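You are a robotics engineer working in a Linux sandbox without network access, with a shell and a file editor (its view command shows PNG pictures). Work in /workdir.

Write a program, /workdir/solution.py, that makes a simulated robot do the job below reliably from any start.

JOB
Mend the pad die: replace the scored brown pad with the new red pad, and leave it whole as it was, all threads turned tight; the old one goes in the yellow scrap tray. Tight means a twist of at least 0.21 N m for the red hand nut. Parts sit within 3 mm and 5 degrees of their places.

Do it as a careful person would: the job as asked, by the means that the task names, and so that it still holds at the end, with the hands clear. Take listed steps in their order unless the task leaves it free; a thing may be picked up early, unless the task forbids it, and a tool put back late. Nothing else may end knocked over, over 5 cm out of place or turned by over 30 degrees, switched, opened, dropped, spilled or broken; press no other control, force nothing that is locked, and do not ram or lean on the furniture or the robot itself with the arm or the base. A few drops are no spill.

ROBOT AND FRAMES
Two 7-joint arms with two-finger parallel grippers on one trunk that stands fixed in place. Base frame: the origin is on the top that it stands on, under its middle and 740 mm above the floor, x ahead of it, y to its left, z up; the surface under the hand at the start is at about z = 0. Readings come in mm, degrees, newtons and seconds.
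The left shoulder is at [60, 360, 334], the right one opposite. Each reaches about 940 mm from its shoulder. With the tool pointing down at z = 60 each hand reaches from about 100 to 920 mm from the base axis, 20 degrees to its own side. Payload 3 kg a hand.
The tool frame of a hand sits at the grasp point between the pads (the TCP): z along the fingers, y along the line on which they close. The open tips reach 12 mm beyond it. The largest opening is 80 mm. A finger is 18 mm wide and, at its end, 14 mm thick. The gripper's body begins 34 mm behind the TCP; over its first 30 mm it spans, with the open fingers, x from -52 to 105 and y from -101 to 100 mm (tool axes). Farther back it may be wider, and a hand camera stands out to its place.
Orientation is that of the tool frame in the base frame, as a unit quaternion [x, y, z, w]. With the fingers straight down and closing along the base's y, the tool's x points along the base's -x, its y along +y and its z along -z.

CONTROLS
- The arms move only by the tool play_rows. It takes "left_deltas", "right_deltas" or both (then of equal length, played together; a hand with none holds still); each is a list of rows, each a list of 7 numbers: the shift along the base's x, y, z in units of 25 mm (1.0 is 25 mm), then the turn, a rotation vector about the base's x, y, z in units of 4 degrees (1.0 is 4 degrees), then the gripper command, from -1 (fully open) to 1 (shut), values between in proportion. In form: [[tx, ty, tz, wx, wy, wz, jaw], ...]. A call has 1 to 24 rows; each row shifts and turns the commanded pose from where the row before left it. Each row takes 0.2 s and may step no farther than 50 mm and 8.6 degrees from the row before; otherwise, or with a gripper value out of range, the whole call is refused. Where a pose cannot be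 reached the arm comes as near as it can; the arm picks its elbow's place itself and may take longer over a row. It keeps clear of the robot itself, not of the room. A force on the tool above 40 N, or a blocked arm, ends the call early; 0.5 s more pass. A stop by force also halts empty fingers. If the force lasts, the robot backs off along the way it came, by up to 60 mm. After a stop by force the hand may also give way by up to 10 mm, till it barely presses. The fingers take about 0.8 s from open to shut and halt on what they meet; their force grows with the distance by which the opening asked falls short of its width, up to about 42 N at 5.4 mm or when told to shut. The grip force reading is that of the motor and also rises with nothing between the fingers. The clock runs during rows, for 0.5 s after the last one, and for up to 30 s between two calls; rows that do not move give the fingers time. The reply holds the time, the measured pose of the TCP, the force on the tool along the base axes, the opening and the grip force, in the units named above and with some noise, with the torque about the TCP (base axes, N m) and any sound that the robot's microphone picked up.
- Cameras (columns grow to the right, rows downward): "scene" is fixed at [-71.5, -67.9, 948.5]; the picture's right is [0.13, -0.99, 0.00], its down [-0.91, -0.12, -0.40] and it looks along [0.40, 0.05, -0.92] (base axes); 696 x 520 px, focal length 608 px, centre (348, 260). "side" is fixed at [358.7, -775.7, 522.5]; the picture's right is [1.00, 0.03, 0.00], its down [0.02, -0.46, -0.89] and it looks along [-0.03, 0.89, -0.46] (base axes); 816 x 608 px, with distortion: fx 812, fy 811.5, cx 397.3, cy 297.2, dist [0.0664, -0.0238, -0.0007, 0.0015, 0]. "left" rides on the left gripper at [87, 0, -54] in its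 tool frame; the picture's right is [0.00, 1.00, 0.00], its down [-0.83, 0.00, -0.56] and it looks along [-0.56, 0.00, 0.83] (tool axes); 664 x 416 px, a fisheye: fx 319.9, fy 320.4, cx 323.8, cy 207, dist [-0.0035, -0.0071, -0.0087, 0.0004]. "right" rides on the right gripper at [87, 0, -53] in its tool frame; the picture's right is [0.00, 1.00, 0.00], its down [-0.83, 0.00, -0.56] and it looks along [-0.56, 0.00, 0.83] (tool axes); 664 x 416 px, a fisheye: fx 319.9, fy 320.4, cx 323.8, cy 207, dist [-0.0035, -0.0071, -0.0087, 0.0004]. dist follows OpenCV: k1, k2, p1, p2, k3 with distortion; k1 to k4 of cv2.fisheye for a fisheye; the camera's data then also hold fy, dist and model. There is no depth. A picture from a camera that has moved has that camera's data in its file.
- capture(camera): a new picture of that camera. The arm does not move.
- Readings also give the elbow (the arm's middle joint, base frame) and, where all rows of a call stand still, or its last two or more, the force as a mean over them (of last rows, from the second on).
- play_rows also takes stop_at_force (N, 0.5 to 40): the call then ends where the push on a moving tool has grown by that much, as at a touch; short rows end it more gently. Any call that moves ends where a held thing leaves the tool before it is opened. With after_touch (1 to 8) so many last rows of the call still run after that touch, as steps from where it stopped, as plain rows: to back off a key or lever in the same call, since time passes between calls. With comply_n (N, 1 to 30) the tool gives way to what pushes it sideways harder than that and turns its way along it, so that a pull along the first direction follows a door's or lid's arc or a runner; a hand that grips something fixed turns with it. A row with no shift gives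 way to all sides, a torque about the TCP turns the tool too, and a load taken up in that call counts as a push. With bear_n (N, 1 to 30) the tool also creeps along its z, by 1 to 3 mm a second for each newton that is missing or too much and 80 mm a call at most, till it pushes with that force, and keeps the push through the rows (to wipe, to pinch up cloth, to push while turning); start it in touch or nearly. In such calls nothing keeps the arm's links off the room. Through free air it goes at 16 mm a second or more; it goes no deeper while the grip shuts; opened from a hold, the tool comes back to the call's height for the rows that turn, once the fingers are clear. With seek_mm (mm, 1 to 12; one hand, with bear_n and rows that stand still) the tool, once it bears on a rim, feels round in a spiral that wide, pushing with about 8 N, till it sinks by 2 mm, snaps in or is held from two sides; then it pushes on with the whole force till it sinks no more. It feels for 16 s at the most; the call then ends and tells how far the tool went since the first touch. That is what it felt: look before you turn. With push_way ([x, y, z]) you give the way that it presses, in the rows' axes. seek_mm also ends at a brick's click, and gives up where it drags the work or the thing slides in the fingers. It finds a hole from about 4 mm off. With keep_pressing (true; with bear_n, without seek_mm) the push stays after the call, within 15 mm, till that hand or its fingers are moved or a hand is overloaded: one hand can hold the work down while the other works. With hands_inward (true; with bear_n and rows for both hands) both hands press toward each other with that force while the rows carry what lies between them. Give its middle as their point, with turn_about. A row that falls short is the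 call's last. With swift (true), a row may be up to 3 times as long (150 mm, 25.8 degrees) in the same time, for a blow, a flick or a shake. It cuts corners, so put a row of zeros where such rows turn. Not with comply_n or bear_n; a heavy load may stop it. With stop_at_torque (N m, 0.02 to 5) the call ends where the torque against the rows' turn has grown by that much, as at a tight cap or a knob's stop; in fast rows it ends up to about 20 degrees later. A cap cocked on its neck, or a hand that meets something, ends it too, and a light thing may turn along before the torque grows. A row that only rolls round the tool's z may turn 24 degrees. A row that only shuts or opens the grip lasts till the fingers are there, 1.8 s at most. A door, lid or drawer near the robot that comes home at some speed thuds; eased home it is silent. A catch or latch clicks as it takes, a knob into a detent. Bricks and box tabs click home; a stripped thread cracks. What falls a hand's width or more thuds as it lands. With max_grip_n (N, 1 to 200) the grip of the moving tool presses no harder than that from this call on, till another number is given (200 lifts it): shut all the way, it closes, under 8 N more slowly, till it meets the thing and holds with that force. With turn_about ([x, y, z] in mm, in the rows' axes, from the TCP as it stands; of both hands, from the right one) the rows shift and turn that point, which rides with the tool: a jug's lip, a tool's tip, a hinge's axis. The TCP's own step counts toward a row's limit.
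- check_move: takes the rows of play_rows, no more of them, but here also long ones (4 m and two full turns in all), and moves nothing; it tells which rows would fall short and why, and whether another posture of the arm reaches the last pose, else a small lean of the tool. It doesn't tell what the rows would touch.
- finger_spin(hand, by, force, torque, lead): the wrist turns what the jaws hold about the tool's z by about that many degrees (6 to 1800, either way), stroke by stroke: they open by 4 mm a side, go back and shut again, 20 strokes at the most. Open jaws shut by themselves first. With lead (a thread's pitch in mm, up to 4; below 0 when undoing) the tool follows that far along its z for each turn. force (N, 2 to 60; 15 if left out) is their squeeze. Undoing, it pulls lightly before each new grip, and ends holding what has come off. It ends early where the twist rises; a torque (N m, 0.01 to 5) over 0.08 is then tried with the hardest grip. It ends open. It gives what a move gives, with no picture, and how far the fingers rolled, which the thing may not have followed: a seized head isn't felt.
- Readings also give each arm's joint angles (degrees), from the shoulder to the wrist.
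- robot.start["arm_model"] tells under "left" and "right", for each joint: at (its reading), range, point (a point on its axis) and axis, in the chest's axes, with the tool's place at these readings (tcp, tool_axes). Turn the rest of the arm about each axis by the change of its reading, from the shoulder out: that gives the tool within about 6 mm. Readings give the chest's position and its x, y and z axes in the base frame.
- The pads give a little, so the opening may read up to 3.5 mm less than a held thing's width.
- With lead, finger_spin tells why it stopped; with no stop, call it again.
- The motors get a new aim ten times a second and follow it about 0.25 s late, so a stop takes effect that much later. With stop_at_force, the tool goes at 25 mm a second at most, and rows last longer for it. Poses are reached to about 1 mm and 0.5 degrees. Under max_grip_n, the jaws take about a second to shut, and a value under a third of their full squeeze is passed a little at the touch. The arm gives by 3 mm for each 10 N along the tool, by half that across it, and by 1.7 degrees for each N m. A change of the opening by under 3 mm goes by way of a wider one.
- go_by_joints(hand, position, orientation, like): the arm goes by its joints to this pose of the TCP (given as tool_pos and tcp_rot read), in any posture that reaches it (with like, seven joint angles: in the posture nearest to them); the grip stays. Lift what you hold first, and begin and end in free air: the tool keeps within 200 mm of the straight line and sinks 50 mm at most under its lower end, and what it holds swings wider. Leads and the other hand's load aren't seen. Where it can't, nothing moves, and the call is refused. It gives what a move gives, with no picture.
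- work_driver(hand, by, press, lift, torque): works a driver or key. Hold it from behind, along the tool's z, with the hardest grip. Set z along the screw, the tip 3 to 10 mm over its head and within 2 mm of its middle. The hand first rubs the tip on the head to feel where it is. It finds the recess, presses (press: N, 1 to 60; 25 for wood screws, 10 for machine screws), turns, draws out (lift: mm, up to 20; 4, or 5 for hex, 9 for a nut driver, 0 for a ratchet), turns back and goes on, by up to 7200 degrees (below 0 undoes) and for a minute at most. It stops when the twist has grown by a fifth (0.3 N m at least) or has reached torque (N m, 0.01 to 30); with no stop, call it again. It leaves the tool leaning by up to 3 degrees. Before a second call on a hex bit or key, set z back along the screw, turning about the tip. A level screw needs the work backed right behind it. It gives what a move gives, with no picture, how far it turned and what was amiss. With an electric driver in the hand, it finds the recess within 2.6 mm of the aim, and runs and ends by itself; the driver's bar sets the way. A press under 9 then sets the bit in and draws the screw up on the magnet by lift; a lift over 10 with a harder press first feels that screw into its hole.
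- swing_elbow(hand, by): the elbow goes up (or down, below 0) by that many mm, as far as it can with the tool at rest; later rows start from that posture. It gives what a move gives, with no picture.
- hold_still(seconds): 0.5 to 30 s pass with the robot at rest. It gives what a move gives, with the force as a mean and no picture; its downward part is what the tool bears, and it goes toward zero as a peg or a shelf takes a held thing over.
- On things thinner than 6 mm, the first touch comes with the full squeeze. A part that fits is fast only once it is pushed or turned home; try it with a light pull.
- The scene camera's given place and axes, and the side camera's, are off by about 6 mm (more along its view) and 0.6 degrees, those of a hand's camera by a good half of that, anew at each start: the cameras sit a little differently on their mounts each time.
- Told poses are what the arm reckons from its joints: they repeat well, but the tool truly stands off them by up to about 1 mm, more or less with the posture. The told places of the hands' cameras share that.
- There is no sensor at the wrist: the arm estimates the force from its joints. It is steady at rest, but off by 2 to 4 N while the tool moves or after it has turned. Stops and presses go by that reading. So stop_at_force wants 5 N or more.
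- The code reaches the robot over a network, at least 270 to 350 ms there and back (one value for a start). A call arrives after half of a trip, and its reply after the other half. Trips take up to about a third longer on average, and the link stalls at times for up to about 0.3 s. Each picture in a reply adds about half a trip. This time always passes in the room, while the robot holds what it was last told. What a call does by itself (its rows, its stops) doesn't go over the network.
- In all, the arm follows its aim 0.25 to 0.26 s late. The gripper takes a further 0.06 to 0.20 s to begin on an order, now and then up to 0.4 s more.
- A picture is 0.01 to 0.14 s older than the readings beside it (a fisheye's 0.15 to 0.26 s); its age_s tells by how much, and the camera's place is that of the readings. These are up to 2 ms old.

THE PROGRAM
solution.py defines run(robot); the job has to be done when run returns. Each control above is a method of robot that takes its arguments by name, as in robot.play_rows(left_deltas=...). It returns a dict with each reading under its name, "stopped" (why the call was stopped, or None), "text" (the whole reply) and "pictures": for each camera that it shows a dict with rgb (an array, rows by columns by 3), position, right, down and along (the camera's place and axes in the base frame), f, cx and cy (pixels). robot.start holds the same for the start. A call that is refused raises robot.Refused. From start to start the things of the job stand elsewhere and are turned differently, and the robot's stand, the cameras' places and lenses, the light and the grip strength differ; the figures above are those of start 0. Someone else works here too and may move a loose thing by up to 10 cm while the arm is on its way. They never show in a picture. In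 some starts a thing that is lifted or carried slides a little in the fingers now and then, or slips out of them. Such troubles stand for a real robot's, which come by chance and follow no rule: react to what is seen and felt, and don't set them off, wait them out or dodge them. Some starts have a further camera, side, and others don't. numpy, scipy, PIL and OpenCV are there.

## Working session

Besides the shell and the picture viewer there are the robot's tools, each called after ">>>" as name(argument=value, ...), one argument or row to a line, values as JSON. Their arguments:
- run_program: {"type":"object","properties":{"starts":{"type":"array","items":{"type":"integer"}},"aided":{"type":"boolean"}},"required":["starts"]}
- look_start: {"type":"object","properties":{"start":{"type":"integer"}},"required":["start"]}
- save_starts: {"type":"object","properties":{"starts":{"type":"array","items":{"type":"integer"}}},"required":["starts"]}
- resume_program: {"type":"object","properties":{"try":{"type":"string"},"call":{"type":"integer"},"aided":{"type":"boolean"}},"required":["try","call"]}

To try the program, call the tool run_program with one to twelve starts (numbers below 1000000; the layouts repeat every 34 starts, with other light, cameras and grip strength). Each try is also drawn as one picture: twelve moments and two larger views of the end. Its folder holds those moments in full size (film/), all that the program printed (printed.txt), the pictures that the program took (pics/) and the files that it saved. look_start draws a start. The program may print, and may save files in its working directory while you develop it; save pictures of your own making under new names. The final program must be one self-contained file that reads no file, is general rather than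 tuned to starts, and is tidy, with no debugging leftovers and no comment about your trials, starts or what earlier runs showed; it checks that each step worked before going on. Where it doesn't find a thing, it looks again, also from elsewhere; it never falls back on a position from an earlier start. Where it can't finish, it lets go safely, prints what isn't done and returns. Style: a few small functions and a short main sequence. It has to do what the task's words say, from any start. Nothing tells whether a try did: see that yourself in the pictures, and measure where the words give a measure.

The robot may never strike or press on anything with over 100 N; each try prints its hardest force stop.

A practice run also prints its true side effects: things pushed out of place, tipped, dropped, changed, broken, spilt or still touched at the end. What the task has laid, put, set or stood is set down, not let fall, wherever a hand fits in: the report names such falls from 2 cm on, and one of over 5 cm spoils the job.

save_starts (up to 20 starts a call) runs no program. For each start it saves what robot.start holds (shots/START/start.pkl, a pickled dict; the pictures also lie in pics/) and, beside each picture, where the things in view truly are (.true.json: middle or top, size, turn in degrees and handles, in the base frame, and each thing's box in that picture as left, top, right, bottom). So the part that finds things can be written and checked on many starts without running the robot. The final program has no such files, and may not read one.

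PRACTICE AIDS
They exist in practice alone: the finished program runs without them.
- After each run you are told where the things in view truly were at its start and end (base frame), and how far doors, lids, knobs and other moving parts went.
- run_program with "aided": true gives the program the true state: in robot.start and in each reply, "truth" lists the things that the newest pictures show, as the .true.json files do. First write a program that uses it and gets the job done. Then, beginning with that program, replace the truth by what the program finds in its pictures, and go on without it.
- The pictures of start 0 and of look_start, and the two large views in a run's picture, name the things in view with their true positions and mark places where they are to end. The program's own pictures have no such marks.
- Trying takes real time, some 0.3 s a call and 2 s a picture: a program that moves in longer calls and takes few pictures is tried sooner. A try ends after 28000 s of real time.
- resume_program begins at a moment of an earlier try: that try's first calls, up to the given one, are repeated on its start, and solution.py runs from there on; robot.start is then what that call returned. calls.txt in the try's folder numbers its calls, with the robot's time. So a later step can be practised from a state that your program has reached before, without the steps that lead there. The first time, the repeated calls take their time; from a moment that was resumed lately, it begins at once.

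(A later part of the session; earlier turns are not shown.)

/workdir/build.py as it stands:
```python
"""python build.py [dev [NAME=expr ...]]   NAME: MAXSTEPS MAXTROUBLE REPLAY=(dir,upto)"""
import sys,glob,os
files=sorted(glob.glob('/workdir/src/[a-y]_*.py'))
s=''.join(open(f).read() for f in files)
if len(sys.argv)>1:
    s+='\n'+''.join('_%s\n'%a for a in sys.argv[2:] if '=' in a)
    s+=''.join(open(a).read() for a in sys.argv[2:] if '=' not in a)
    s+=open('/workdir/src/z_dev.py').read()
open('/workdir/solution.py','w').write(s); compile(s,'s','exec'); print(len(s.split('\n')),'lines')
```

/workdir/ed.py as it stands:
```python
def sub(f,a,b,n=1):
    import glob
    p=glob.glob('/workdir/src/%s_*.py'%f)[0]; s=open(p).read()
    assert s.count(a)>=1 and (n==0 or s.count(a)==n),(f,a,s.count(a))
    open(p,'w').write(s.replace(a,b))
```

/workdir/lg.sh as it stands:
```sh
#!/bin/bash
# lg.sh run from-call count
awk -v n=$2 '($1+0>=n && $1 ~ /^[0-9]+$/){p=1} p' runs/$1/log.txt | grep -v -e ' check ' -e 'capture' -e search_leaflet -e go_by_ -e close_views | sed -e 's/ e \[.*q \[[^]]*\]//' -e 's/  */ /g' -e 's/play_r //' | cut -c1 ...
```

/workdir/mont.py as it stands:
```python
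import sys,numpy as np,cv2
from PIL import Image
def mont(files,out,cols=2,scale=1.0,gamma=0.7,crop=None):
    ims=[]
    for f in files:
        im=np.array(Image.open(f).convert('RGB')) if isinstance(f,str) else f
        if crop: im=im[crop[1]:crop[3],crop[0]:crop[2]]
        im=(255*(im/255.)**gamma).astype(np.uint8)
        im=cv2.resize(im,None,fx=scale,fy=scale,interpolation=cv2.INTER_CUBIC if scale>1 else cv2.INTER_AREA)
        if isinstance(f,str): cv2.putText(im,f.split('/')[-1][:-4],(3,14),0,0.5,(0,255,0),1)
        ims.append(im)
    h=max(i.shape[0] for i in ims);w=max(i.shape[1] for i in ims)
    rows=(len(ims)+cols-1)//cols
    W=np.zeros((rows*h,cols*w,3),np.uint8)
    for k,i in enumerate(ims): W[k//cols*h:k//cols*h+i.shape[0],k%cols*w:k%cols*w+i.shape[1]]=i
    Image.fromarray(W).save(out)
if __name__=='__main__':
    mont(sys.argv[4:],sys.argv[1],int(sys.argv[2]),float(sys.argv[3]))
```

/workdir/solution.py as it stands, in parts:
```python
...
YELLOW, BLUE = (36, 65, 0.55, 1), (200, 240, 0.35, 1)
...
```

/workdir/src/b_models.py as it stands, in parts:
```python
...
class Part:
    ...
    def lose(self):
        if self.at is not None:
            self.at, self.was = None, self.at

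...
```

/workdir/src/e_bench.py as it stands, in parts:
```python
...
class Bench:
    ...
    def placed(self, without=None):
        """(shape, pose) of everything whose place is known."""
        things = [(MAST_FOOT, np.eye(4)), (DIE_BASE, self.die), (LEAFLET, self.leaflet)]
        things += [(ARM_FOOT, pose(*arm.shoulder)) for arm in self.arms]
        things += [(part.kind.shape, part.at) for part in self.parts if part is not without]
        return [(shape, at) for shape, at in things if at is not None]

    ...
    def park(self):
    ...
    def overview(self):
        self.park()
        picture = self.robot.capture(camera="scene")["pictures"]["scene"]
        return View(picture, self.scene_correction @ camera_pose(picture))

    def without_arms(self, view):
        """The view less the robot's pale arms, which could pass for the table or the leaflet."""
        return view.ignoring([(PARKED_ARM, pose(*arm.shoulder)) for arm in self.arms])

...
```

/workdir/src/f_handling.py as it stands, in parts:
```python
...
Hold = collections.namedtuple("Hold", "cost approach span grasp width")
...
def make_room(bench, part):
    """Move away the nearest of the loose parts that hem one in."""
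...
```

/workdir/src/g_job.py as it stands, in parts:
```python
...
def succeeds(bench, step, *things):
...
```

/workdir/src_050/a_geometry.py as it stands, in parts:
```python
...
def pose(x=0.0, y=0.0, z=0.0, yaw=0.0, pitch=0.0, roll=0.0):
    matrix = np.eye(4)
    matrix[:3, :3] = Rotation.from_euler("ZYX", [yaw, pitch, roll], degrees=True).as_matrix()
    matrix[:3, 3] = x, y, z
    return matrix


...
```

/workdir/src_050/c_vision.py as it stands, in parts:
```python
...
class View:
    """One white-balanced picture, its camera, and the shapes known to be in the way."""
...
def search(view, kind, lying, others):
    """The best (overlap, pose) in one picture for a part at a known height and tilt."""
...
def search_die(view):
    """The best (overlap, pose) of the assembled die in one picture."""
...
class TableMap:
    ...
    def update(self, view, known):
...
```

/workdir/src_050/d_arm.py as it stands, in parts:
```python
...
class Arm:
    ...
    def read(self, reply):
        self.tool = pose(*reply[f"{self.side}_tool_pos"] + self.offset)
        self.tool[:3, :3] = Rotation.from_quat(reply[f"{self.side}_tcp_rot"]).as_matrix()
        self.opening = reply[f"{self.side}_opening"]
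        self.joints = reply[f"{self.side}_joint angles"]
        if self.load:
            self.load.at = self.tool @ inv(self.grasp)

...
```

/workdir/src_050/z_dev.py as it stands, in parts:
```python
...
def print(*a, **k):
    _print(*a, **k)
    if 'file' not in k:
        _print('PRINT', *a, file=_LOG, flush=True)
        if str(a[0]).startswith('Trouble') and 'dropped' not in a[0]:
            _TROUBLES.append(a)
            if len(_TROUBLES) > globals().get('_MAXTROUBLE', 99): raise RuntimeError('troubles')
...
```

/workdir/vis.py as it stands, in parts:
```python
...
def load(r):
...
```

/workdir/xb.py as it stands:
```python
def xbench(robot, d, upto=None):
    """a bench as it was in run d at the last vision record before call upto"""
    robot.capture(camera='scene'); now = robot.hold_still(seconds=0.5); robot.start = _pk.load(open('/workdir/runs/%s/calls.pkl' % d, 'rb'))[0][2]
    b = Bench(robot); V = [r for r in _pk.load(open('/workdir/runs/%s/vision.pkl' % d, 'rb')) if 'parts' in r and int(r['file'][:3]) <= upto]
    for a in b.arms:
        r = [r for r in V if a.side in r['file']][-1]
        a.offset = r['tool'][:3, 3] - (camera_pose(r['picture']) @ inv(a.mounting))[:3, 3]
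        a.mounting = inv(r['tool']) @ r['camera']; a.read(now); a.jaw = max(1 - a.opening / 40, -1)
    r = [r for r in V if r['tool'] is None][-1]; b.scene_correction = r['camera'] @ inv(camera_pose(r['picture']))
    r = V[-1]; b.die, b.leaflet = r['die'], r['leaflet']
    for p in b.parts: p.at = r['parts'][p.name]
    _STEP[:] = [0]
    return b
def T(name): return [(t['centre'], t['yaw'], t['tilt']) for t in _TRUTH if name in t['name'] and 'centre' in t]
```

```bash
cd /workdir && cat > t_die.py <<'E'
from vis import *
import json
out=[]
for i in range(34):
    s=pickle.load(open(f'shots/{i}/start.pkl','rb')); T={}
    for f in glob.glob(f'shots/{i}/pics/*.true.json'):
        for t in json.load(open(f))['things']:
            if 'centre' in t: T[t['name']]=t
    sc,die=search_die(View(s['pictures']['scene']))
    out.append('%d:%.2f/%s'%(i,sc,'-' if die is None else '%.0f'%norm(die[:2,3]-T['keeper plate']['centre'][:2])))
print(*out)
E
python t_die.py
cat > x4.py <<'E'
def run(robot):
    b = xbench(robot, _SRC, _UPTO)
    part = [p for p in b.parts if p.name == _LOST][0]
    part.lose()
    b.table.update(b.without_arms(b.overview()), b.placed() + [(part.kind.shape, pose(*c, yaw)) for c, yaw, _ in T(_LOST)])
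    print(succeeds(b, globals()[_DO], part)); b.park()
E
python build.py dev MAXTROUBLE=9 "SRC='050_start180'" UPTO=213 "LOST='brown pad'" "DO='scrap'" xb.py x4.py
```

```text
0:0.87/6 1:0.83/10 2:0.84/8 3:0.81/3 4:0.85/5 5:0.86/5 6:0.83/10 7:0.88/5 8:0.88/8 9:0.87/15 10:0.83/9 11:0.87/21 12:0.87/7 13:0.83/14 14:0.85/3 15:0.86/7 16:0.87/14 17:0.83/12 18:0.76/7 19:0.79/1 20:0.88/3 21:0.87/11 22:0.89/4 23:0.88/13 24:0.87/21 25:0.82/16 26:0.82/10 27:0.81/17 28:0.85/7 29:0.89/6 30:0.83/13 31:0.79/14 32:0.84/14 33:0.88/3
1697 lines
```

>>> resume_program(
  try="050_start180",
  call=218,
  aided=true,
)

```text
start 180: the program ran to its end; ended at 628 s after 40 calls; force stops 0; side effects: none; picture: runs/051_start180/film.png
truly, at the start (base frame, mm): new red pad middle [189.0, -203.0, 20.0], turned 7.0 degrees; keeper plate middle [255.0, -60.0, 47.0], turned -90.0 degrees; red hand nut middle [255.0, 26.0, 59.0], turned -90.0 degrees; red hand nut middle [255.0, -146.0, 59.0], turned -90.0 degrees; scored brown pad middle [255.0, -60.0, 48.0], turned -90.0 degrees; yellow scrap tray top [265.0, 165.0, 4.0], turned -90.0 degrees; pad die leaflet middle [507.0, -31.0, 133.0], turned -88.0 degrees; die set-up leaflet middle [524.0, -680.0, 133.0], turned -90.0 degrees; yellow scrap tray middle [265.0, 165.0, 15.0], turned -90.0 degrees
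truly, at the end (base frame, mm): new red pad middle [189.0, -203.0, 20.0], turned 7.0 degrees; keeper plate middle [131.0, 90.0, 5.0], turned -90.0 degrees; red hand nut middle [280.0, 300.0, 7.0], turned 45.0 degrees; red hand nut middle [281.0, -270.0, 7.0], turned -135.0 degrees; scored brown pad middle [276.0, 162.0, 24.0], turned -90.0 degrees; yellow scrap tray top [265.0, 165.0, 4.0], turned -90.0 degrees
True
```

```bash
cd /workdir && ./lg.sh 051_start180 20 14; grep -n -e 'go_by_' -e PRINT runs/050_start180/log.txt | awk -F: '$1>343 && $1<400' | cut -c1-90
```

```text
 choose brown pad right approach [12. 0. 13.] y179.9 t27.5 o67 goal [266.1 164.1 24. ] y-60.6 t0.0 (2.0s)
24 t597 r 13 [266. -73.7 125.7] [89.6 -0.2 -0.2] o 67.0 F [ 0 1 -1] 
 seen_at brown pad [259.8 -59.7 53. ] y-90.1 t27.5 ov 0.98 ERR [-0.2 0.3 -0. ] y-0.1 truetilt 28 (0.1s)
26 t602 r 17 {'stop_at_force': 6} [265.1 -72.5 63.8] [89.6 0.2 -0.2] o 67.0 F [ 0 0 -1] 
 seen_at brown pad [259.6 -61.1 53. ] y-90.2 t27.5 ov 0.96 ERR [-0.4 -1.1 -0. ] y-0.2 truetilt 28 (0.0s)
 still_there brown pad True shown 0.90/0.94 (0.1s)
28 t605 r 2 [262.1 -71.5 67.4] [90. 0.5 0.5] o 27.0 F [-9 -2 10] 
29 t608 r 10 {'stop_at_force': 20} [264.6 -72.2 103.6] [89.8 0.5 -0.2] o 21.5 F [-1 1 -1] 
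 check_hold brown pad in tool [ 11.5 6. -19.9] y-179.8 t27.5 ov 0.70 ERR [-6.2 0.8 0.6] y-0.3 truetilt 3 (0.0s)
 choose brown pad right approach [11.5 -3.9 20.4] y179.9 t27.5 o21 goal [266.1 164.1 24. ] y-90.6 t0.0 (0.0s)
32 t614 r 19 [262.5 152.3 85.2] [ 89.3 -0. -27.1] o 21.5 F [-2 0 1] 
 check_hold brown pad in tool [ 12.2 6. -21.5] y-178.4 t27.6 ov 0.72 ERR [-4.7 1. -3.7] y2.7 truetilt 28 (0.0s)
 seen_at scrap tray [265.1 166.9 15. ] y90.1 t0.0 ov 0.90 ERR [0.1 1.9 0. ] y0.1 truetilt 0 (0.1s)
 seen_at red pad None ov 0.00 TRUE [([189.0, -203.0, 20.0], 7.0, 0)] (0.1s)
344:PRINT Trouble: the brown pad sticks.
346:250 t607 go_by_ l 0  [510.1 360.1 500. ] [-0.1 -0.1  0.1] o 67.3 F [-1 -4  1] e [ 32 3
358:254 t615 go_by_ r 0  [329.7 110.4 329.7] [105.2   0.1   0.1] o 15.2 F [-1  0 -1] e [  
375:PRINT Trouble: the fingers did not close rightly on the brown pad.
377:267 t642 go_by_ r 0  [ 509.9 -360.2  500.2] [ 0.  -0.2  0. ] o 67.0 F [2 1 1] e [  31 
387:271 t647 go_by_ l 0  [ 329.4 -110.1  330.2] [-105.2    0.1    0.1] o 67.3 F [-1 -1 -2]
```

```bash
cd /workdir && python - <<'E'
import glob,re
for f in sorted(glob.glob('runs/0[3-5]*/log.txt')):
    L=open(f).read().split('\n'); last=None; lift=None; seen=None
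    for i,l in enumerate(L):
        if ' hunt ' in l: 
            m=re.search(r' t([\d.]+) ERR',l); seen=(l.split('[')[0].strip(),m and float(m.group(1)))
        if "'stop_at_force': 20" in l: lift=i
        if 'check_hold' in l and lift is not None and i-lift<3 and seen and seen[1] and 8<seen[1]<170 and not 95<seen[1]<106:
            print(f.split('/')[1],seen,'|',re.sub(' +',' ',L[lift].split('} ')[1].split(' F')[0]),'|',re.sub(' +',' ',l)[12:130]); 
        if 'check_hold' in l: seen=None
E
```

```text
031_start85 ('hunt brown pad', 18.2) | [371.5 133.7 91.1] [99.3 18.2 0.4] o 21.2 | brown pad in tool [ 4.5 0. -26.5] y-180.0 t1.1 ov 0.93 ERR [-0.2 -0.6 0.5] y0.1 truetilt 19 (0.0s)
031_start87 ('hunt right nut', 139.7) | [274.5 116.5 59.6] [155.2 -9.6 -0.4] o 29.1 | right nut in tool [ 2.2 0. -2.1] y135.8 t166.2 ov 0.81 ERR [ 1.5 -1. 2.9] y4.7 truetilt 141 (0.0s)
031_start88 ('hunt brown pad', 19.3) | [366. 234.8 90.3] [134.5 13.3 0. ] o 21.8 | brown pad in tool [ 0.5 0. -12.3] y180.0 t3.4 ov 0.93 ERR [-0. 0.3 0.2] y0.5 truetilt 16 (0.0s)
031_start92 ('hunt brown pad', 17.8) | [256.6 98.9 89.9] [140.2 13.1 -0.1] o 21.6 | brown pad in tool [ -0.2 -0. -12.5] y-180.0 t4.6 ov 0.93 ERR [-0.1 -0.4 1.8] y0.2 truetilt 17 (0.0s)
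031_start93 ('hunt keeper plate', 21.8) | [ 310.2 -162.6 91. ] [-95.5 22. 0. ] o 47.8 | keeper plate in tool [ 0.6 -0. -9. ] y0.0 t0.6 ov 0.95 ERR [-1.5 -0.8 -0.6] y-0.5 truetilt 22 (0.0s)
050_start140 ('hunt brown pad', 23.7) | [352.9 -9.8 123.9] [-98.6 21.7 0.2] o 21.8 | brown pad in tool [ 0.3 -0. -12.1] y-0.0 t0.6 ov 0.89 ERR [-0.4 -0.6 1.5] y0.3 truetilt 19 (0.0s)
050_start149 ('hunt brown pad', 15.4) | [357. 249.1 88.8] [103.9 15.6 0. ] o 21.8 | brown pad in tool [ -1. -0. -10.9] y-180.0 t0.8 ov 0.95 ERR [ 0.3 -0.7 2.5] y-0.1 truetilt 16 (0.0s)
050_start150 ('hunt brown pad', 59.0) | [313. -10. 97.] [-90. 0.1 -0.1] o 46.0 | brown pad in tool [-2.6 3.6 -1.4] y-0.1 t59.0 ov 0.89 ERR [2.6 2.6 4.6] y0.1 truetilt 59 (0.0s)
050_start160 ('hunt keeper plate', 21.1) | [287.1 -19.3 90.3] [-152.7 21.1 0. ] o 47.7 | keeper plate in tool [ 0.3 -0. -9.1] y0.0 t0.6 ov 0.94 ERR [-0.2 0.1 -0.3] y0.3 truetilt 21 (0.1s)
051_start180 ('hunt brown pad', 27.5) | [264.6 -72.2 103.6] [89.8 0.5 -0.2] o 21.5 | brown pad in tool [ 11.5 6. -19.9] y-179.8 t27.5 ov 0.70 ERR [-6.2 0.8 0.6] y-0.3 truetilt 3 (0.0s)
```

```bash
cd /workdir && python - <<'E'
from ed import sub
sub('f',"""            found.append(Hold((shift / 10) ** 2""","""            gets_squared = abs(slant) < 15 or width < 25
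            found.append(Hold((shift / 10) ** 2""")
sub('f',"inv(part.at) @ tool if abs(slant) < 15 else approach","inv(part.at) @ tool if gets_squared else approach")
E
python build.py dev MAXTROUBLE=9 "SRC='050_start180'" UPTO=213 "LOST='brown pad'" "DO='scrap'" xb.py x4.py
```

```text
1698 lines
```

>>> resume_program(
  try="050_start180",
  call=267,
  aided=true,
)

```text
start 180: the program ran to its end; ended at 827 s after 76 calls; force stops 1, the hardest at 40 N; side effects: none; picture: runs/052_start180/film.png
truly, at the start (base frame, mm): new red pad middle [189.0, -203.0, 20.0], turned 7.0 degrees; keeper plate middle [255.0, -60.0, 47.0], turned -90.0 degrees; red hand nut middle [255.0, 26.0, 59.0], turned -90.0 degrees; red hand nut middle [255.0, -146.0, 59.0], turned -90.0 degrees; scored brown pad middle [255.0, -60.0, 48.0], turned -90.0 degrees; yellow scrap tray top [265.0, 165.0, 4.0], turned -90.0 degrees; pad die leaflet middle [507.0, -31.0, 133.0], turned -88.0 degrees; die set-up leaflet middle [524.0, -680.0, 133.0], turned -90.0 degrees; yellow scrap tray middle [265.0, 165.0, 15.0], turned -90.0 degrees
truly, at the end (base frame, mm): new red pad middle [189.0, -203.0, 20.0], turned 7.0 degrees; keeper plate middle [131.0, 90.0, 5.0], turned -90.0 degrees; red hand nut middle [280.0, 300.0, 7.0], turned 45.0 degrees; red hand nut middle [281.0, -270.0, 7.0], turned -135.0 degrees; scored brown pad middle [271.0, 165.0, 19.0], turned 90.0 degrees; yellow scrap tray top [269.0, 164.0, 4.0], turned -90.0 degrees
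True
```

```bash
cd /workdir && grep -c 'passed its limit' runs/052_start180/log.txt; python build.py dev MAXTROUBLE=9 "SRC='050_start157'" UPTO=169 "LOST='keeper plate'" "DO='set_aside'" xb.py x4.py
```

```text
0
1698 lines
```

>>> resume_program(
  try="050_start157",
  call=168,
  aided=true,
)

```text
start 157: the program ran to its end; ended at 668 s after 126 calls; force stops 1, the hardest at 40 N; side effects: none; picture: runs/053_start157/film.png
truly, at the start (base frame, mm): new red pad middle [208.0, -58.0, 20.0], turned -107.0 degrees; keeper plate middle [355.0, 40.0, 47.0], turned -90.0 degrees; red hand nut middle [355.0, 126.0, 59.0], turned -90.0 degrees; red hand nut middle [355.0, -46.0, 59.0], turned -90.0 degrees; scored brown pad middle [355.0, 40.0, 48.0], turned -90.0 degrees; yellow scrap tray top [354.0, 224.0, 4.0], turned -33.0 degrees; pad die leaflet middle [580.0, -13.0, 133.0], turned -86.0 degrees; yellow scrap tray middle [354.0, 224.0, 15.0], turned -33.0 degrees
truly, at the end (base frame, mm): 
True
```

```bash
cd /workdir && ./lg.sh 053_start157 20 200 | grep -v -e seen_at -e 'o 79' -e 'o 80' | cut -c1-170 | head -70
```

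```text
 choose None (0.2s)
 choose None (1.0s)
 choose None (1.0s)
 choose red pad left approach [ 0. 0. 13.] y180.0 t0.0 o42 goal [160. -90. 20.] y90.0 t0.0 (0.1s)
36 t472 l 12 [206.8 -57.5 93.7] [-106.7 -0. -0.2] o 42.3 F [ 1 -1 -1] 
38 t476 l 17 {'stop_at_force': 6} [206.2 -57.7 32.4] [-104.2 -0.3 -0.1] o 42.3 F [0 0 0] 
 still_there red pad True shown 0.92/0.94 (0.1s)
40 t478 l 2 [206.2 -57.7 32.4] [-104.2 -0.2 0.1] o 21.8 F [0 0 0] 
41 t481 l 10 {'stop_at_force': 20} [206.2 -57.7 73. ] [-104.2 -0.2 0.1] o 21.8 F [-1 -2 -2] 
 check_hold red pad in tool [ 0.1 0. -11.3] y-180.0 t0.0 ov 0.97 ERR [ 0.8 -1.7 0.4] y-0.2 truetilt 0 (0.0s)
 choose red pad left approach [ 0.1 0. 11.3] y180.0 t0.0 o21 goal [160. -90. 20.] y90.0 t0.0 (0.0s)
44 t488 l 8 [159.7 -87.7 70.8] [-90. 0.4 -0.1] o 21.8 F [ 1 0 -2] 
 check_hold red pad in tool [ 0.1 0. -11.4] y-180.0 t0.5 ov 0.97 ERR [ 0.3 -1.6 0.1] y0.0 truetilt 1 (0.0s)
46 t490 l 2 [158.9 -87.9 63.8] [-90.2 -0.7 -0.1] o 21.8 F [-1 0 -2] 
47 t493 l 10 {'stop_at_force': 6} [159.6 -88.1 32.8] [-90. -0.6 0. ] o 21.8 F [-1 0 2] ["stopped in row 10 (left hand): the force on the tool changed by as much as was as
48 t495 l 2 [159.7 -88. 32.8] [-90. -0.6 0. ] o 41.7 F [-1 0 2] 
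49 t496 l 3 [159.8 -87.5 92.5] [-90. -0.6 0. ] o 41.7 F [ 0 -1 0] 
50 t499 l 12 [ 329.3 -108.3 330.3] [-105. -0.3 -0.1] o 41.7 F [-1 0 0] 
 search_fallen 0.99 [269.4 53.4 5. ] y79.7 t0.0 ERR [-0.6 0.4 0. ] y-0.3 truetilt 180 (1.8s)
 hunt keeper plate [269.4 53.4 5. ] y79.7 t0.0 ERR [-0.6 0.4 0. ] y-0.3 truetilt 180 (2.3s)
 choose None (0.3s)
 choose None (1.4s)
 choose None (1.3s)
83 t571 l 16 [255.7 -13.2 62.1] [-20.3 0.4 0.4] o 3.6 F [ 1 0 -2] 
 still_there keeper plate True shown 1.00/1.00 (0.1s)
85 t575 l 12 {'stop_at_force': 6} [256.4 -13.9 22.5] [-19.8 0. 0. ] o 3.6 F [1 0 2] ["stopped in row 12 (left hand): the force on the tool changed by as much as was asked
86 t580 l 20 {'bear_n': 5} [222.4 -25.8 22.4] [-19.8 0. 0. ] o 3.4 F [0 1 4] ['stops so far: 1, the hardest at 40 N', 'stopped in row 18 (left hand): the force on the too
87 t581 l 2 [223.1 -25.3 62.4] [-19.8 0. 0. ] o 3.6 F [0 0 0] ['stops so far: 1, the hardest at 40 N']
88 t585 l 16 [ 329.6 -109. 330. ] [-105.1 0.2 -0. ] o 3.6 F [-1 0 4] ['stops so far: 1, the hardest at 40 N']
 search_fallen 0.99 [256. 44.9 5. ] y77.4 t0.0 (2.2s)
 hunt keeper plate [256. 44.9 5. ] y77.4 t0.0 (2.8s)
 choose keeper plate right approach [-70. 0. 9.] y-0.0 t0.0 o68 goal [160. 120. 5.] y135.0 t0.0 (0.3s)
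110 t635 r 13 [241.2 -24.8 74.3] [77.5 0.1 -0.2] o 67.8 F [ 1 0 -1] ['stops so far: 1, the hardest at 40 N']
112 t640 r 17 {'stop_at_force': 6} [241.6 -24.3 13.3] [77.5 0. 0.2] o 67.8 F [1 0 2] ['stops so far: 1, the hardest at 40 N']
 still_there keeper plate True shown 0.58/0.58 (0.1s)
114 t642 r 2 [241.6 -24.4 13.4] [77.5 0. 0.2] o 47.6 F [1 0 1] ['stops so far: 1, the hardest at 40 N']
115 t645 r 10 {'stop_at_force': 20} [241.8 -24.4 53.5] [77.5 0.2 0.1] o 47.6 F [-1 1 -1] ['stops so far: 1, the hardest at 40 N']
 check_hold keeper plate in tool [70.1 -0. -8.2] y0.0 t0.1 ov 0.98 ERR [-0.5 0.3 0.2] y-0.5 truetilt 180 (0.0s)
 choose keeper plate right approach [-70.1 0. 8.1] y-0.0 t0.1 o47 goal [160. 120. 5.] y135.0 t0.0 (0.0s)
118 t654 r 13 [209.9 69.1 52.9] [134.7 -0.4 -0.3] o 47.6 F [ 2 -1 -1] ['stops so far: 1, the hardest at 40 N']
 check_hold keeper plate in tool [70.1 0. -8.2] y0.0 t0.1 ov 0.98 ERR [0.1 0.3 0.3] y-0.3 truetilt 179 (0.0s)
120 t656 r 2 [209.8 69.2 45.5] [135.1 -0.1 0. ] o 47.6 F [2 0 0] ['stops so far: 1, the hardest at 40 N']
121 t658 r 10 {'stop_at_force': 6} [210.2 69.1 13.2] [135. 0. 0.1] o 47.6 F [-1 -1 1] ['stops so far: 1, the hardest at 40 N']
122 t660 r 2 [210.2 69. 12.2] [135. 0.1 0.1] o 67.8 F [ 0 -1 0] ['stops so far: 1, the hardest at 40 N']
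123 t661 r 3 [209.8 68.4 72.4] [135. 0.1 0.1] o 67.8 F [-1 -1 -1] ['stops so far: 1, the hardest at 40 N']
 succeeds True (65.3s)
PRINT True
125 t665 r 12 [330.8 109.4 330.3] [105.3 -0.1 -0.2] o 67.8 F [-1 0 0] ['stops so far: 1, the hardest at 40 N']
```

View /workdir/runs/053_start157/film.png

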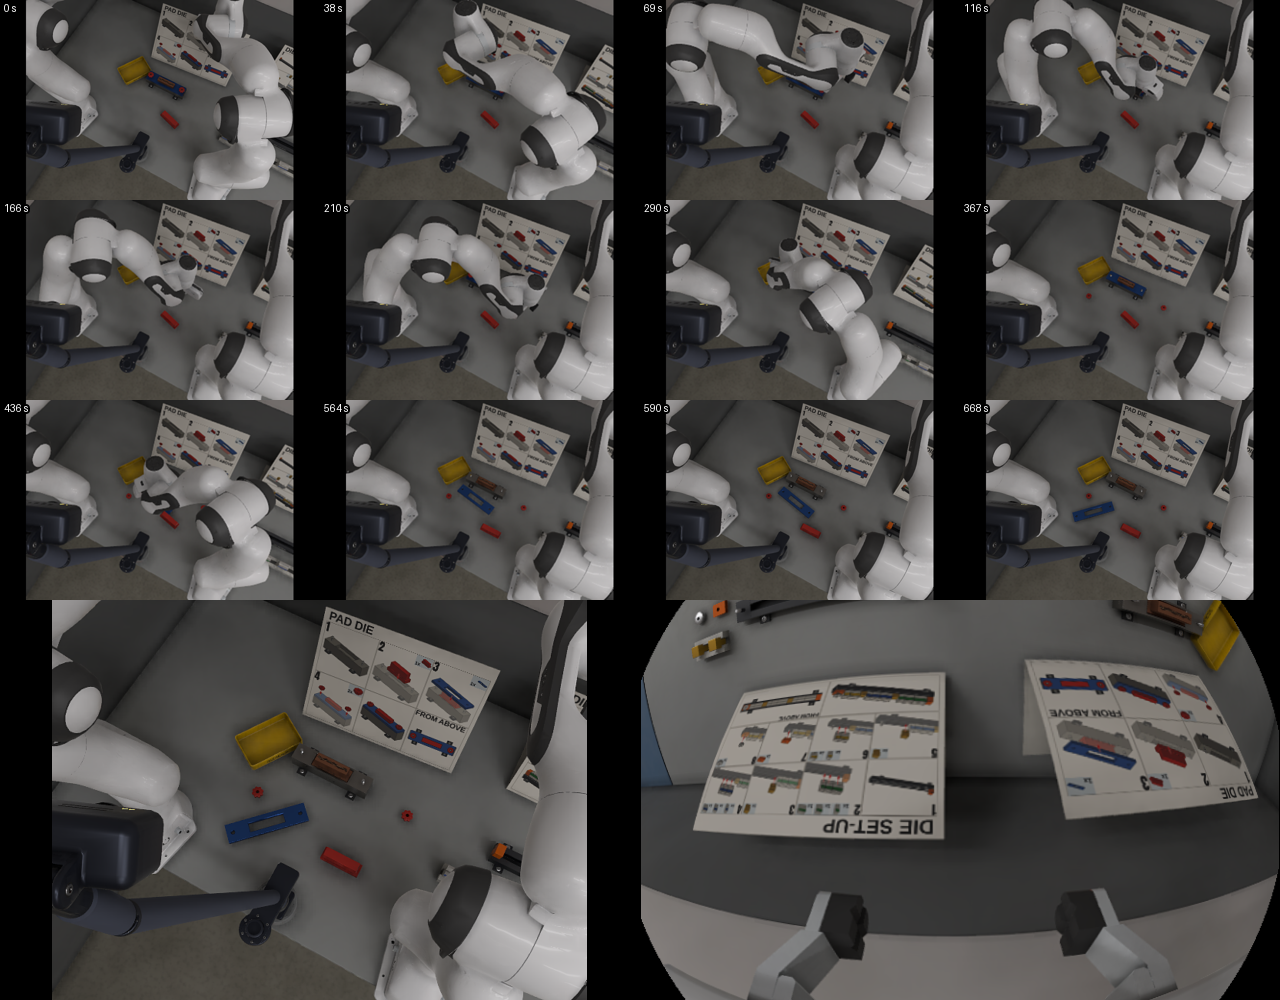

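```bash
cd /workdir
python build.py && awk 'length>100' solution.py | wc -l && python -m pyflakes solution.py 2>&1 | head; grep -n -i -e 'truth' -e 'open(' -e 'pickle' -e '_log' solution.py; rm -rf src_054; cp -r src src_054; cp solution.py solution_054.py
```

```text
1545 lines
0
python3.13: No module named pyflakes
```

>>> run_program(
  starts=[250,251,252,253,254,255,256,257,258,259,260,261],
)

```text
start 250: the program ran to its end; ended at 883 s after 382 calls; force stops 0; side effects: none; picture: runs/054_start250/film.png
truly, at the start (base frame, mm): new red pad middle [442.0, -72.0, 20.0], turned 59.0 degrees; keeper plate middle [355.0, -10.0, 47.0], turned -90.0 degrees; red hand nut middle [355.0, 76.0, 59.0], turned -90.0 degrees; red hand nut middle [355.0, -96.0, 59.0], turned -90.0 degrees; scored brown pad middle [355.0, -10.0, 48.0], turned -90.0 degrees; yellow scrap tray top [365.0, 215.0, 4.0], turned -90.0 degrees; pad die leaflet middle [617.0, 30.0, 133.0], turned -94.0 degrees; blue banded die middle [250.0, -380.0, 32.0], turned -90.0 degrees; yellow scrap tray middle [365.0, 215.0, 15.0], turned -90.0 degrees; green banded die middle [250.0, -456.0, 32.0], turned -90.0 degrees
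truly, at the end (base frame, mm): new red pad middle [355.0, -10.0, 48.0], turned 90.0 degrees; keeper plate middle [355.0, -10.0, 47.0], turned -90.0 degrees; red hand nut middle [355.0, 76.0, 59.0], turned -14.0 degrees; red hand nut middle [355.0, -96.0, 59.0], turned 97.0 degrees; scored brown pad middle [366.0, 216.0, 24.0], turned -90.0 degrees; yellow scrap tray top [365.0, 215.0, 4.0], turned -90.0 degrees
Trouble: the left nut left the fingers.
The die is mended.

start 251: the program ran to its end; ended at 815 s after 346 calls; force stops 0; side effects: none; picture: runs/054_start251/film.png
truly, at the start (base frame, mm): new red pad middle [153.0, -25.0, 20.0], turned -51.0 degrees; keeper plate middle [355.0, 40.0, 47.0], turned -90.0 degrees; red hand nut middle [355.0, 126.0, 59.0], turned -90.0 degrees; red hand nut middle [355.0, -46.0, 59.0], turned -90.0 degrees; scored brown pad middle [355.0, 40.0, 48.0], turned -90.0 degrees; yellow scrap tray top [365.0, 265.0, 4.0], turned -90.0 degrees; pad die leaflet middle [560.0, 132.0, 133.0], turned -86.0 degrees; yellow scrap tray middle [365.0, 265.0, 15.0], turned -90.0 degrees
truly, at the end (base frame, mm): new red pad middle [355.0, 40.0, 48.0], turned -90.0 degrees; keeper plate middle [355.0, 40.0, 47.0], turned -90.0 degrees; red hand nut middle [355.0, 126.0, 59.0], turned 74.0 degrees; red hand nut middle [355.0, -46.0, 59.0], turned 54.0 degrees; scored brown pad middle [364.0, 266.0, 24.0], turned -91.0 degrees; yellow scrap tray top [365.0, 265.0, 4.0], turned -90.0 degrees
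The die is mended.

start 252: the program ran to its end; ended at 817 s after 346 calls; force stops 0; side effects: none; picture: runs/054_start252/film.png
truly, at the start (base frame, mm): new red pad middle [288.0, -199.0, 20.0], turned -139.0 degrees; keeper plate middle [305.0, -10.0, 47.0], turned -90.0 degrees; red hand nut middle [305.0, 76.0, 59.0], turned -90.0 degrees; red hand nut middle [305.0, -96.0, 59.0], turned -90.0 degrees; scored brown pad middle [305.0, -10.0, 48.0], turned -90.0 degrees; yellow scrap tray top [315.0, 215.0, 4.0], turned -90.0 degrees; pad die leaflet middle [487.0, -131.0, 133.0], turned -87.0 degrees; yellow scrap tray middle [315.0, 215.0, 15.0], turned -90.0 degrees; die set-up leaflet middle [574.0, -630.0, 133.0], turned -90.0 degrees
truly, at the end (base frame, mm): new red pad middle [305.0, -10.0, 48.0], turned -90.0 degrees; keeper plate middle [305.0, -10.0, 47.0], turned -90.0 degrees; red hand nut middle [305.0, 76.0, 59.0], turned -12.0 degrees; red hand nut middle [305.0, -96.0, 59.0], turned 44.0 degrees; scored brown pad middle [316.0, 216.0, 24.0], turned -90.0 degrees; yellow scrap tray top [315.0, 215.0, 4.0], turned -90.0 degrees
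The die is mended.

start 253: the program ran to its end; ended at 807 s after 344 calls; force stops 0; side effects: none; picture: runs/054_start253/film.png
truly, at the start (base frame, mm): new red pad middle [319.0, -115.0, 20.0], turned 65.0 degrees; keeper plate middle [355.0, 90.0, 47.0], turned -90.0 degrees; red hand nut middle [355.0, 176.0, 59.0], turned -90.0 degrees; red hand nut middle [355.0, 4.0, 59.0], turned -90.0 degrees; scored brown pad middle [355.0, 90.0, 48.0], turned -90.0 degrees; yellow scrap tray top [371.0, 253.0, 4.0], turned -178.0 degrees; pad die leaflet middle [604.0, -7.0, 133.0], turned -91.0 degrees; yellow scrap tray middle [371.0, 253.0, 15.0], turned -178.0 degrees; blue banded die middle [250.0, -280.0, 32.0], turned -90.0 degrees
truly, at the end (base frame, mm): new red pad middle [355.0, 90.0, 48.0], turned 90.0 degrees; keeper plate middle [355.0, 90.0, 47.0], turned -90.0 degrees; red hand nut middle [355.0, 176.0, 59.0], turned 77.0 degrees; red hand nut middle [355.0, 4.0, 59.0], turned 57.0 degrees; scored brown pad middle [372.0, 253.0, 24.0], turned 3.0 degrees; yellow scrap tray top [371.0, 253.0, 4.0], turned -178.0 degrees
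The die is mended.

start 254: the program ran to its end; ended at 844 s after 346 calls; force stops 0; side effects: none; picture: runs/054_start254/film.png
truly, at the start (base frame, mm): new red pad middle [224.0, -101.0, 20.0], turned -38.0 degrees; keeper plate middle [355.0, 90.0, 47.0], turned -90.0 degrees; red hand nut middle [355.0, 176.0, 59.0], turned -90.0 degrees; red hand nut middle [355.0, 4.0, 59.0], turned -90.0 degrees; scored brown pad middle [355.0, 90.0, 48.0], turned -90.0 degrees; yellow scrap tray top [365.0, 315.0, 4.0], turned -90.0 degrees; pad die leaflet middle [571.0, -20.0, 133.0], turned -88.0 degrees; yellow scrap tray middle [365.0, 315.0, 15.0], turned -90.0 degrees; blue banded die middle [250.0, -280.0, 32.0], turned -90.0 degrees
truly, at the end (base frame, mm): new red pad middle [355.0, 90.0, 48.0], turned -90.0 degrees; keeper plate middle [355.0, 90.0, 47.0], turned -90.0 degrees; red hand nut middle [355.0, 176.0, 59.0], turned 81.0 degrees; red hand nut middle [355.0, 4.0, 59.0], turned -20.0 degrees; scored brown pad middle [368.0, 316.0, 24.0], turned -90.0 degrees; yellow scrap tray top [365.0, 315.0, 4.0], turned -90.0 degrees
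The die is mended.

start 255: the program ran to its end; ended at 929 s after 384 calls; force stops 0; side effects: none; picture: runs/054_start255/film.png
truly, at the start (base frame, mm): new red pad middle [160.0, -118.0, 20.0], turned -94.0 degrees; keeper plate middle [355.0, -60.0, 47.0], turned -90.0 degrees; red hand nut middle [355.0, 26.0, 59.0], turned -90.0 degrees; red hand nut middle [355.0, -146.0, 59.0], turned -90.0 degrees; scored brown pad middle [355.0, -60.0, 48.0], turned -90.0 degrees; yellow scrap tray top [365.0, 165.0, 4.0], turned -90.0 degrees; pad die leaflet middle [576.0, -84.0, 133.0], turned -94.0 degrees; yellow scrap tray middle [365.0, 165.0, 15.0], turned -90.0 degrees; blue banded die middle [250.0, -430.0, 32.0], turned -90.0 degrees; green banded die middle [250.0, -506.0, 32.0], turned -90.0 degrees; die set-up leaflet middle [624.0, -680.0, 133.0], turned -90.0 degrees
truly, at the end (base frame, mm): new red pad middle [355.0, -60.0, 48.0], turned -90.0 degrees; keeper plate middle [355.0, -60.0, 47.0], turned -90.0 degrees; red hand nut middle [355.0, 26.0, 59.0], turned 71.0 degrees; red hand nut middle [355.0, -146.0, 59.0], turned -41.0 degrees; scored brown pad middle [366.0, 166.0, 24.0], turned -90.0 degrees; yellow scrap tray top [365.0, 165.0, 4.0], turned -90.0 degrees
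Trouble: the keeper plate left the fingers.
The die is mended.

start 256: the program ran to its end; ended at 851 s after 349 calls; force stops 0; side effects: none; picture: runs/054_start256/film.png
truly, at the start (base frame, mm): new red pad middle [109.0, -45.0, 20.0], turned 19.0 degrees; keeper plate middle [305.0, 90.0, 47.0], turned -90.0 degrees; red hand nut middle [305.0, 176.0, 59.0], turned -90.0 degrees; red hand nut middle [305.0, 4.0, 59.0], turned -90.0 degrees; scored brown pad middle [305.0, 90.0, 48.0], turned -90.0 degrees; yellow scrap tray top [278.0, 262.0, 4.0], turned 14.0 degrees; pad die leaflet middle [530.0, 24.0, 133.0], turned -92.0 degrees; yellow scrap tray middle [278.0, 262.0, 15.0], turned 14.0 degrees
truly, at the end (base frame, mm): new red pad middle [305.0, 90.0, 48.0], turned 90.0 degrees; keeper plate middle [305.0, 90.0, 47.0], turned -90.0 degrees; red hand nut middle [305.0, 176.0, 59.0], turned -47.0 degrees; red hand nut middle [305.0, 4.0, 59.0], turned 29.0 degrees; scored brown pad middle [276.0, 263.0, 24.0], turned 14.0 degrees; yellow scrap tray top [278.0, 262.0, 4.0], turned 14.0 degrees
The die is mended.

start 257: the program ran to its end; ended at 793 s after 336 calls; force stops 0; side effects: none; picture: runs/054_start257/film.png
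truly, at the start (base frame, mm): new red pad middle [238.0, 25.0, 20.0], turned -160.0 degrees; keeper plate middle [355.0, -60.0, 47.0], turned -90.0 degrees; red hand nut middle [355.0, 26.0, 59.0], turned -90.0 degrees; red hand nut middle [355.0, -146.0, 59.0], turned -90.0 degrees; scored brown pad middle [355.0, -60.0, 48.0], turned -90.0 degrees; yellow scrap tray top [365.0, 165.0, 4.0], turned -90.0 degrees; pad die leaflet middle [540.0, 23.0, 133.0], turned -92.0 degrees; yellow scrap tray middle [365.0, 165.0, 15.0], turned -90.0 degrees; die set-up leaflet middle [624.0, -680.0, 133.0], turned -90.0 degrees; blue banded die middle [250.0, -430.0, 32.0], turned -90.0 degrees
truly, at the end (base frame, mm): new red pad middle [355.0, -60.0, 48.0], turned -90.0 degrees; keeper plate middle [355.0, -60.0, 47.0], turned -90.0 degrees; red hand nut middle [355.0, 26.0, 59.0], turned 118.0 degrees; red hand nut middle [355.0, -146.0, 59.0], turned 43.0 degrees; scored brown pad middle [368.0, 164.0, 24.0], turned -90.0 degrees; yellow scrap tray top [365.0, 165.0, 4.0], turned -90.0 degrees
The die is mended.

start 258: the program ran to its end; ended at 812 s after 339 calls; force stops 0; side effects: none; picture: runs/054_start258/film.png
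truly, at the start (base frame, mm): new red pad middle [379.0, -146.0, 20.0], turned -7.0 degrees; keeper plate middle [355.0, 40.0, 47.0], turned -90.0 degrees; red hand nut middle [355.0, 126.0, 59.0], turned -90.0 degrees; red hand nut middle [355.0, -46.0, 59.0], turned -90.0 degrees; scored brown pad middle [355.0, 40.0, 48.0], turned -90.0 degrees; yellow scrap tray top [365.0, 265.0, 4.0], turned -90.0 degrees; pad die leaflet middle [579.0, 70.0, 133.0], turned -101.0 degrees; yellow scrap tray middle [365.0, 265.0, 15.0], turned -90.0 degrees
truly, at the end (base frame, mm): new red pad middle [355.0, 40.0, 48.0], turned 90.0 degrees; keeper plate middle [355.0, 40.0, 47.0], turned -90.0 degrees; red hand nut middle [355.0, 126.0, 59.0], turned 78.0 degrees; red hand nut middle [355.0, -46.0, 59.0], turned -3.0 degrees; scored brown pad middle [365.0, 266.0, 24.0], turned -91.0 degrees; yellow scrap tray top [365.0, 265.0, 4.0], turned -90.0 degrees
The die is mended.

start 259: the program ran to its end; ended at 897 s after 390 calls; force stops 0; side effects: none; picture: runs/054_start259/film.png
truly, at the start (base frame, mm): new red pad middle [208.0, -58.0, 20.0], turned -107.0 degrees; keeper plate middle [355.0, 40.0, 47.0], turned -90.0 degrees; red hand nut middle [355.0, 126.0, 59.0], turned -90.0 degrees; red hand nut middle [355.0, -46.0, 59.0], turned -90.0 degrees; scored brown pad middle [355.0, 40.0, 48.0], turned -90.0 degrees; yellow scrap tray top [354.0, 224.0, 4.0], turned -33.0 degrees; pad die leaflet middle [580.0, -13.0, 133.0], turned -86.0 degrees; yellow scrap tray middle [354.0, 224.0, 15.0], turned -33.0 degrees
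truly, at the end (base frame, mm): new red pad middle [355.0, 40.0, 48.0], turned -90.0 degrees; keeper plate middle [355.0, 40.0, 47.0], turned -90.0 degrees; red hand nut middle [355.0, 126.0, 59.0], turned 48.0 degrees; red hand nut middle [355.0, -46.0, 59.0], turned -78.0 degrees; scored brown pad middle [354.0, 226.0, 24.0], turned -32.0 degrees; yellow scrap tray top [354.0, 224.0, 4.0], turned -33.0 degrees
Trouble: the keeper plate left the fingers.
The die is mended.

start 260: the program ran to its end; ended at 810 s after 350 calls; force stops 0; side effects: none; picture: runs/054_start260/film.png
truly, at the start (base frame, mm): new red pad middle [302.0, -232.0, 20.0], turned 106.0 degrees; keeper plate middle [355.0, -10.0, 47.0], turned -90.0 degrees; red hand nut middle [355.0, 76.0, 59.0], turned -90.0 degrees; red hand nut middle [355.0, -96.0, 59.0], turned -90.0 degrees; scored brown pad middle [355.0, -10.0, 48.0], turned -90.0 degrees; yellow scrap tray top [365.0, 215.0, 4.0], turned -90.0 degrees; pad die leaflet middle [605.0, 94.0, 133.0], turned -90.0 degrees; yellow scrap tray middle [365.0, 215.0, 15.0], turned -90.0 degrees; die set-up leaflet middle [624.0, -630.0, 133.0], turned -90.0 degrees
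truly, at the end (base frame, mm): new red pad middle [355.0, -10.0, 48.0], turned 90.0 degrees; keeper plate middle [356.0, -10.0, 47.0], turned -90.0 degrees; red hand nut middle [355.0, 76.0, 59.0], turned 74.0 degrees; red hand nut middle [355.0, -96.0, 59.0], turned 98.0 degrees; scored brown pad middle [363.0, 215.0, 24.0], turned -90.0 degrees; yellow scrap tray top [365.0, 215.0, 4.0], turned -90.0 degrees
The die is mended.

start 261: the program ran to its end; ended at 848 s after 345 calls; force stops 0; side effects: none; picture: runs/054_start261/film.png
truly, at the start (base frame, mm): new red pad middle [318.0, -235.0, 20.0], turned 61.0 degrees; keeper plate middle [355.0, 40.0, 47.0], turned -90.0 degrees; red hand nut middle [355.0, 126.0, 59.0], turned -90.0 degrees; red hand nut middle [355.0, -46.0, 59.0], turned -90.0 degrees; scored brown pad middle [355.0, 40.0, 48.0], turned -90.0 degrees; yellow scrap tray top [315.0, 211.0, 4.0], turned -157.0 degrees; pad die leaflet middle [598.0, 18.0, 133.0], turned -85.0 degrees; blue banded die middle [250.0, -330.0, 32.0], turned -90.0 degrees; green banded die middle [250.0, -406.0, 32.0], turned -90.0 degrees
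truly, at the end (base frame, mm): new red pad middle [355.0, 41.0, 48.0], turned 90.0 degrees; keeper plate middle [355.0, 41.0, 47.0], turned -90.0 degrees; red hand nut middle [355.0, 126.0, 59.0], turned 34.0 degrees; red hand nut middle [355.0, -46.0, 59.0], turned 63.0 degrees; scored brown pad middle [317.0, 211.0, 24.0], turned -156.0 degrees; yellow scrap tray top [315.0, 211.0, 4.0], turned -157.0 degrees
The die is mended.
```

```bash
cd /workdir; for d in runs/054_*; do echo -n "$(basename $d):$(grep -c finger_spin $d/calls.txt) "; done; echo; df -h /workdir | tail -1
```

```text
054_start250:2 054_start251:2 054_start252:2 054_start253:2 054_start254:2 054_start255:2 054_start256:2 054_start257:2 054_start258:2 054_start259:2 054_start260:2 054_start261:2 
/dev/vda        252G  6.6G   75G   9% /
```

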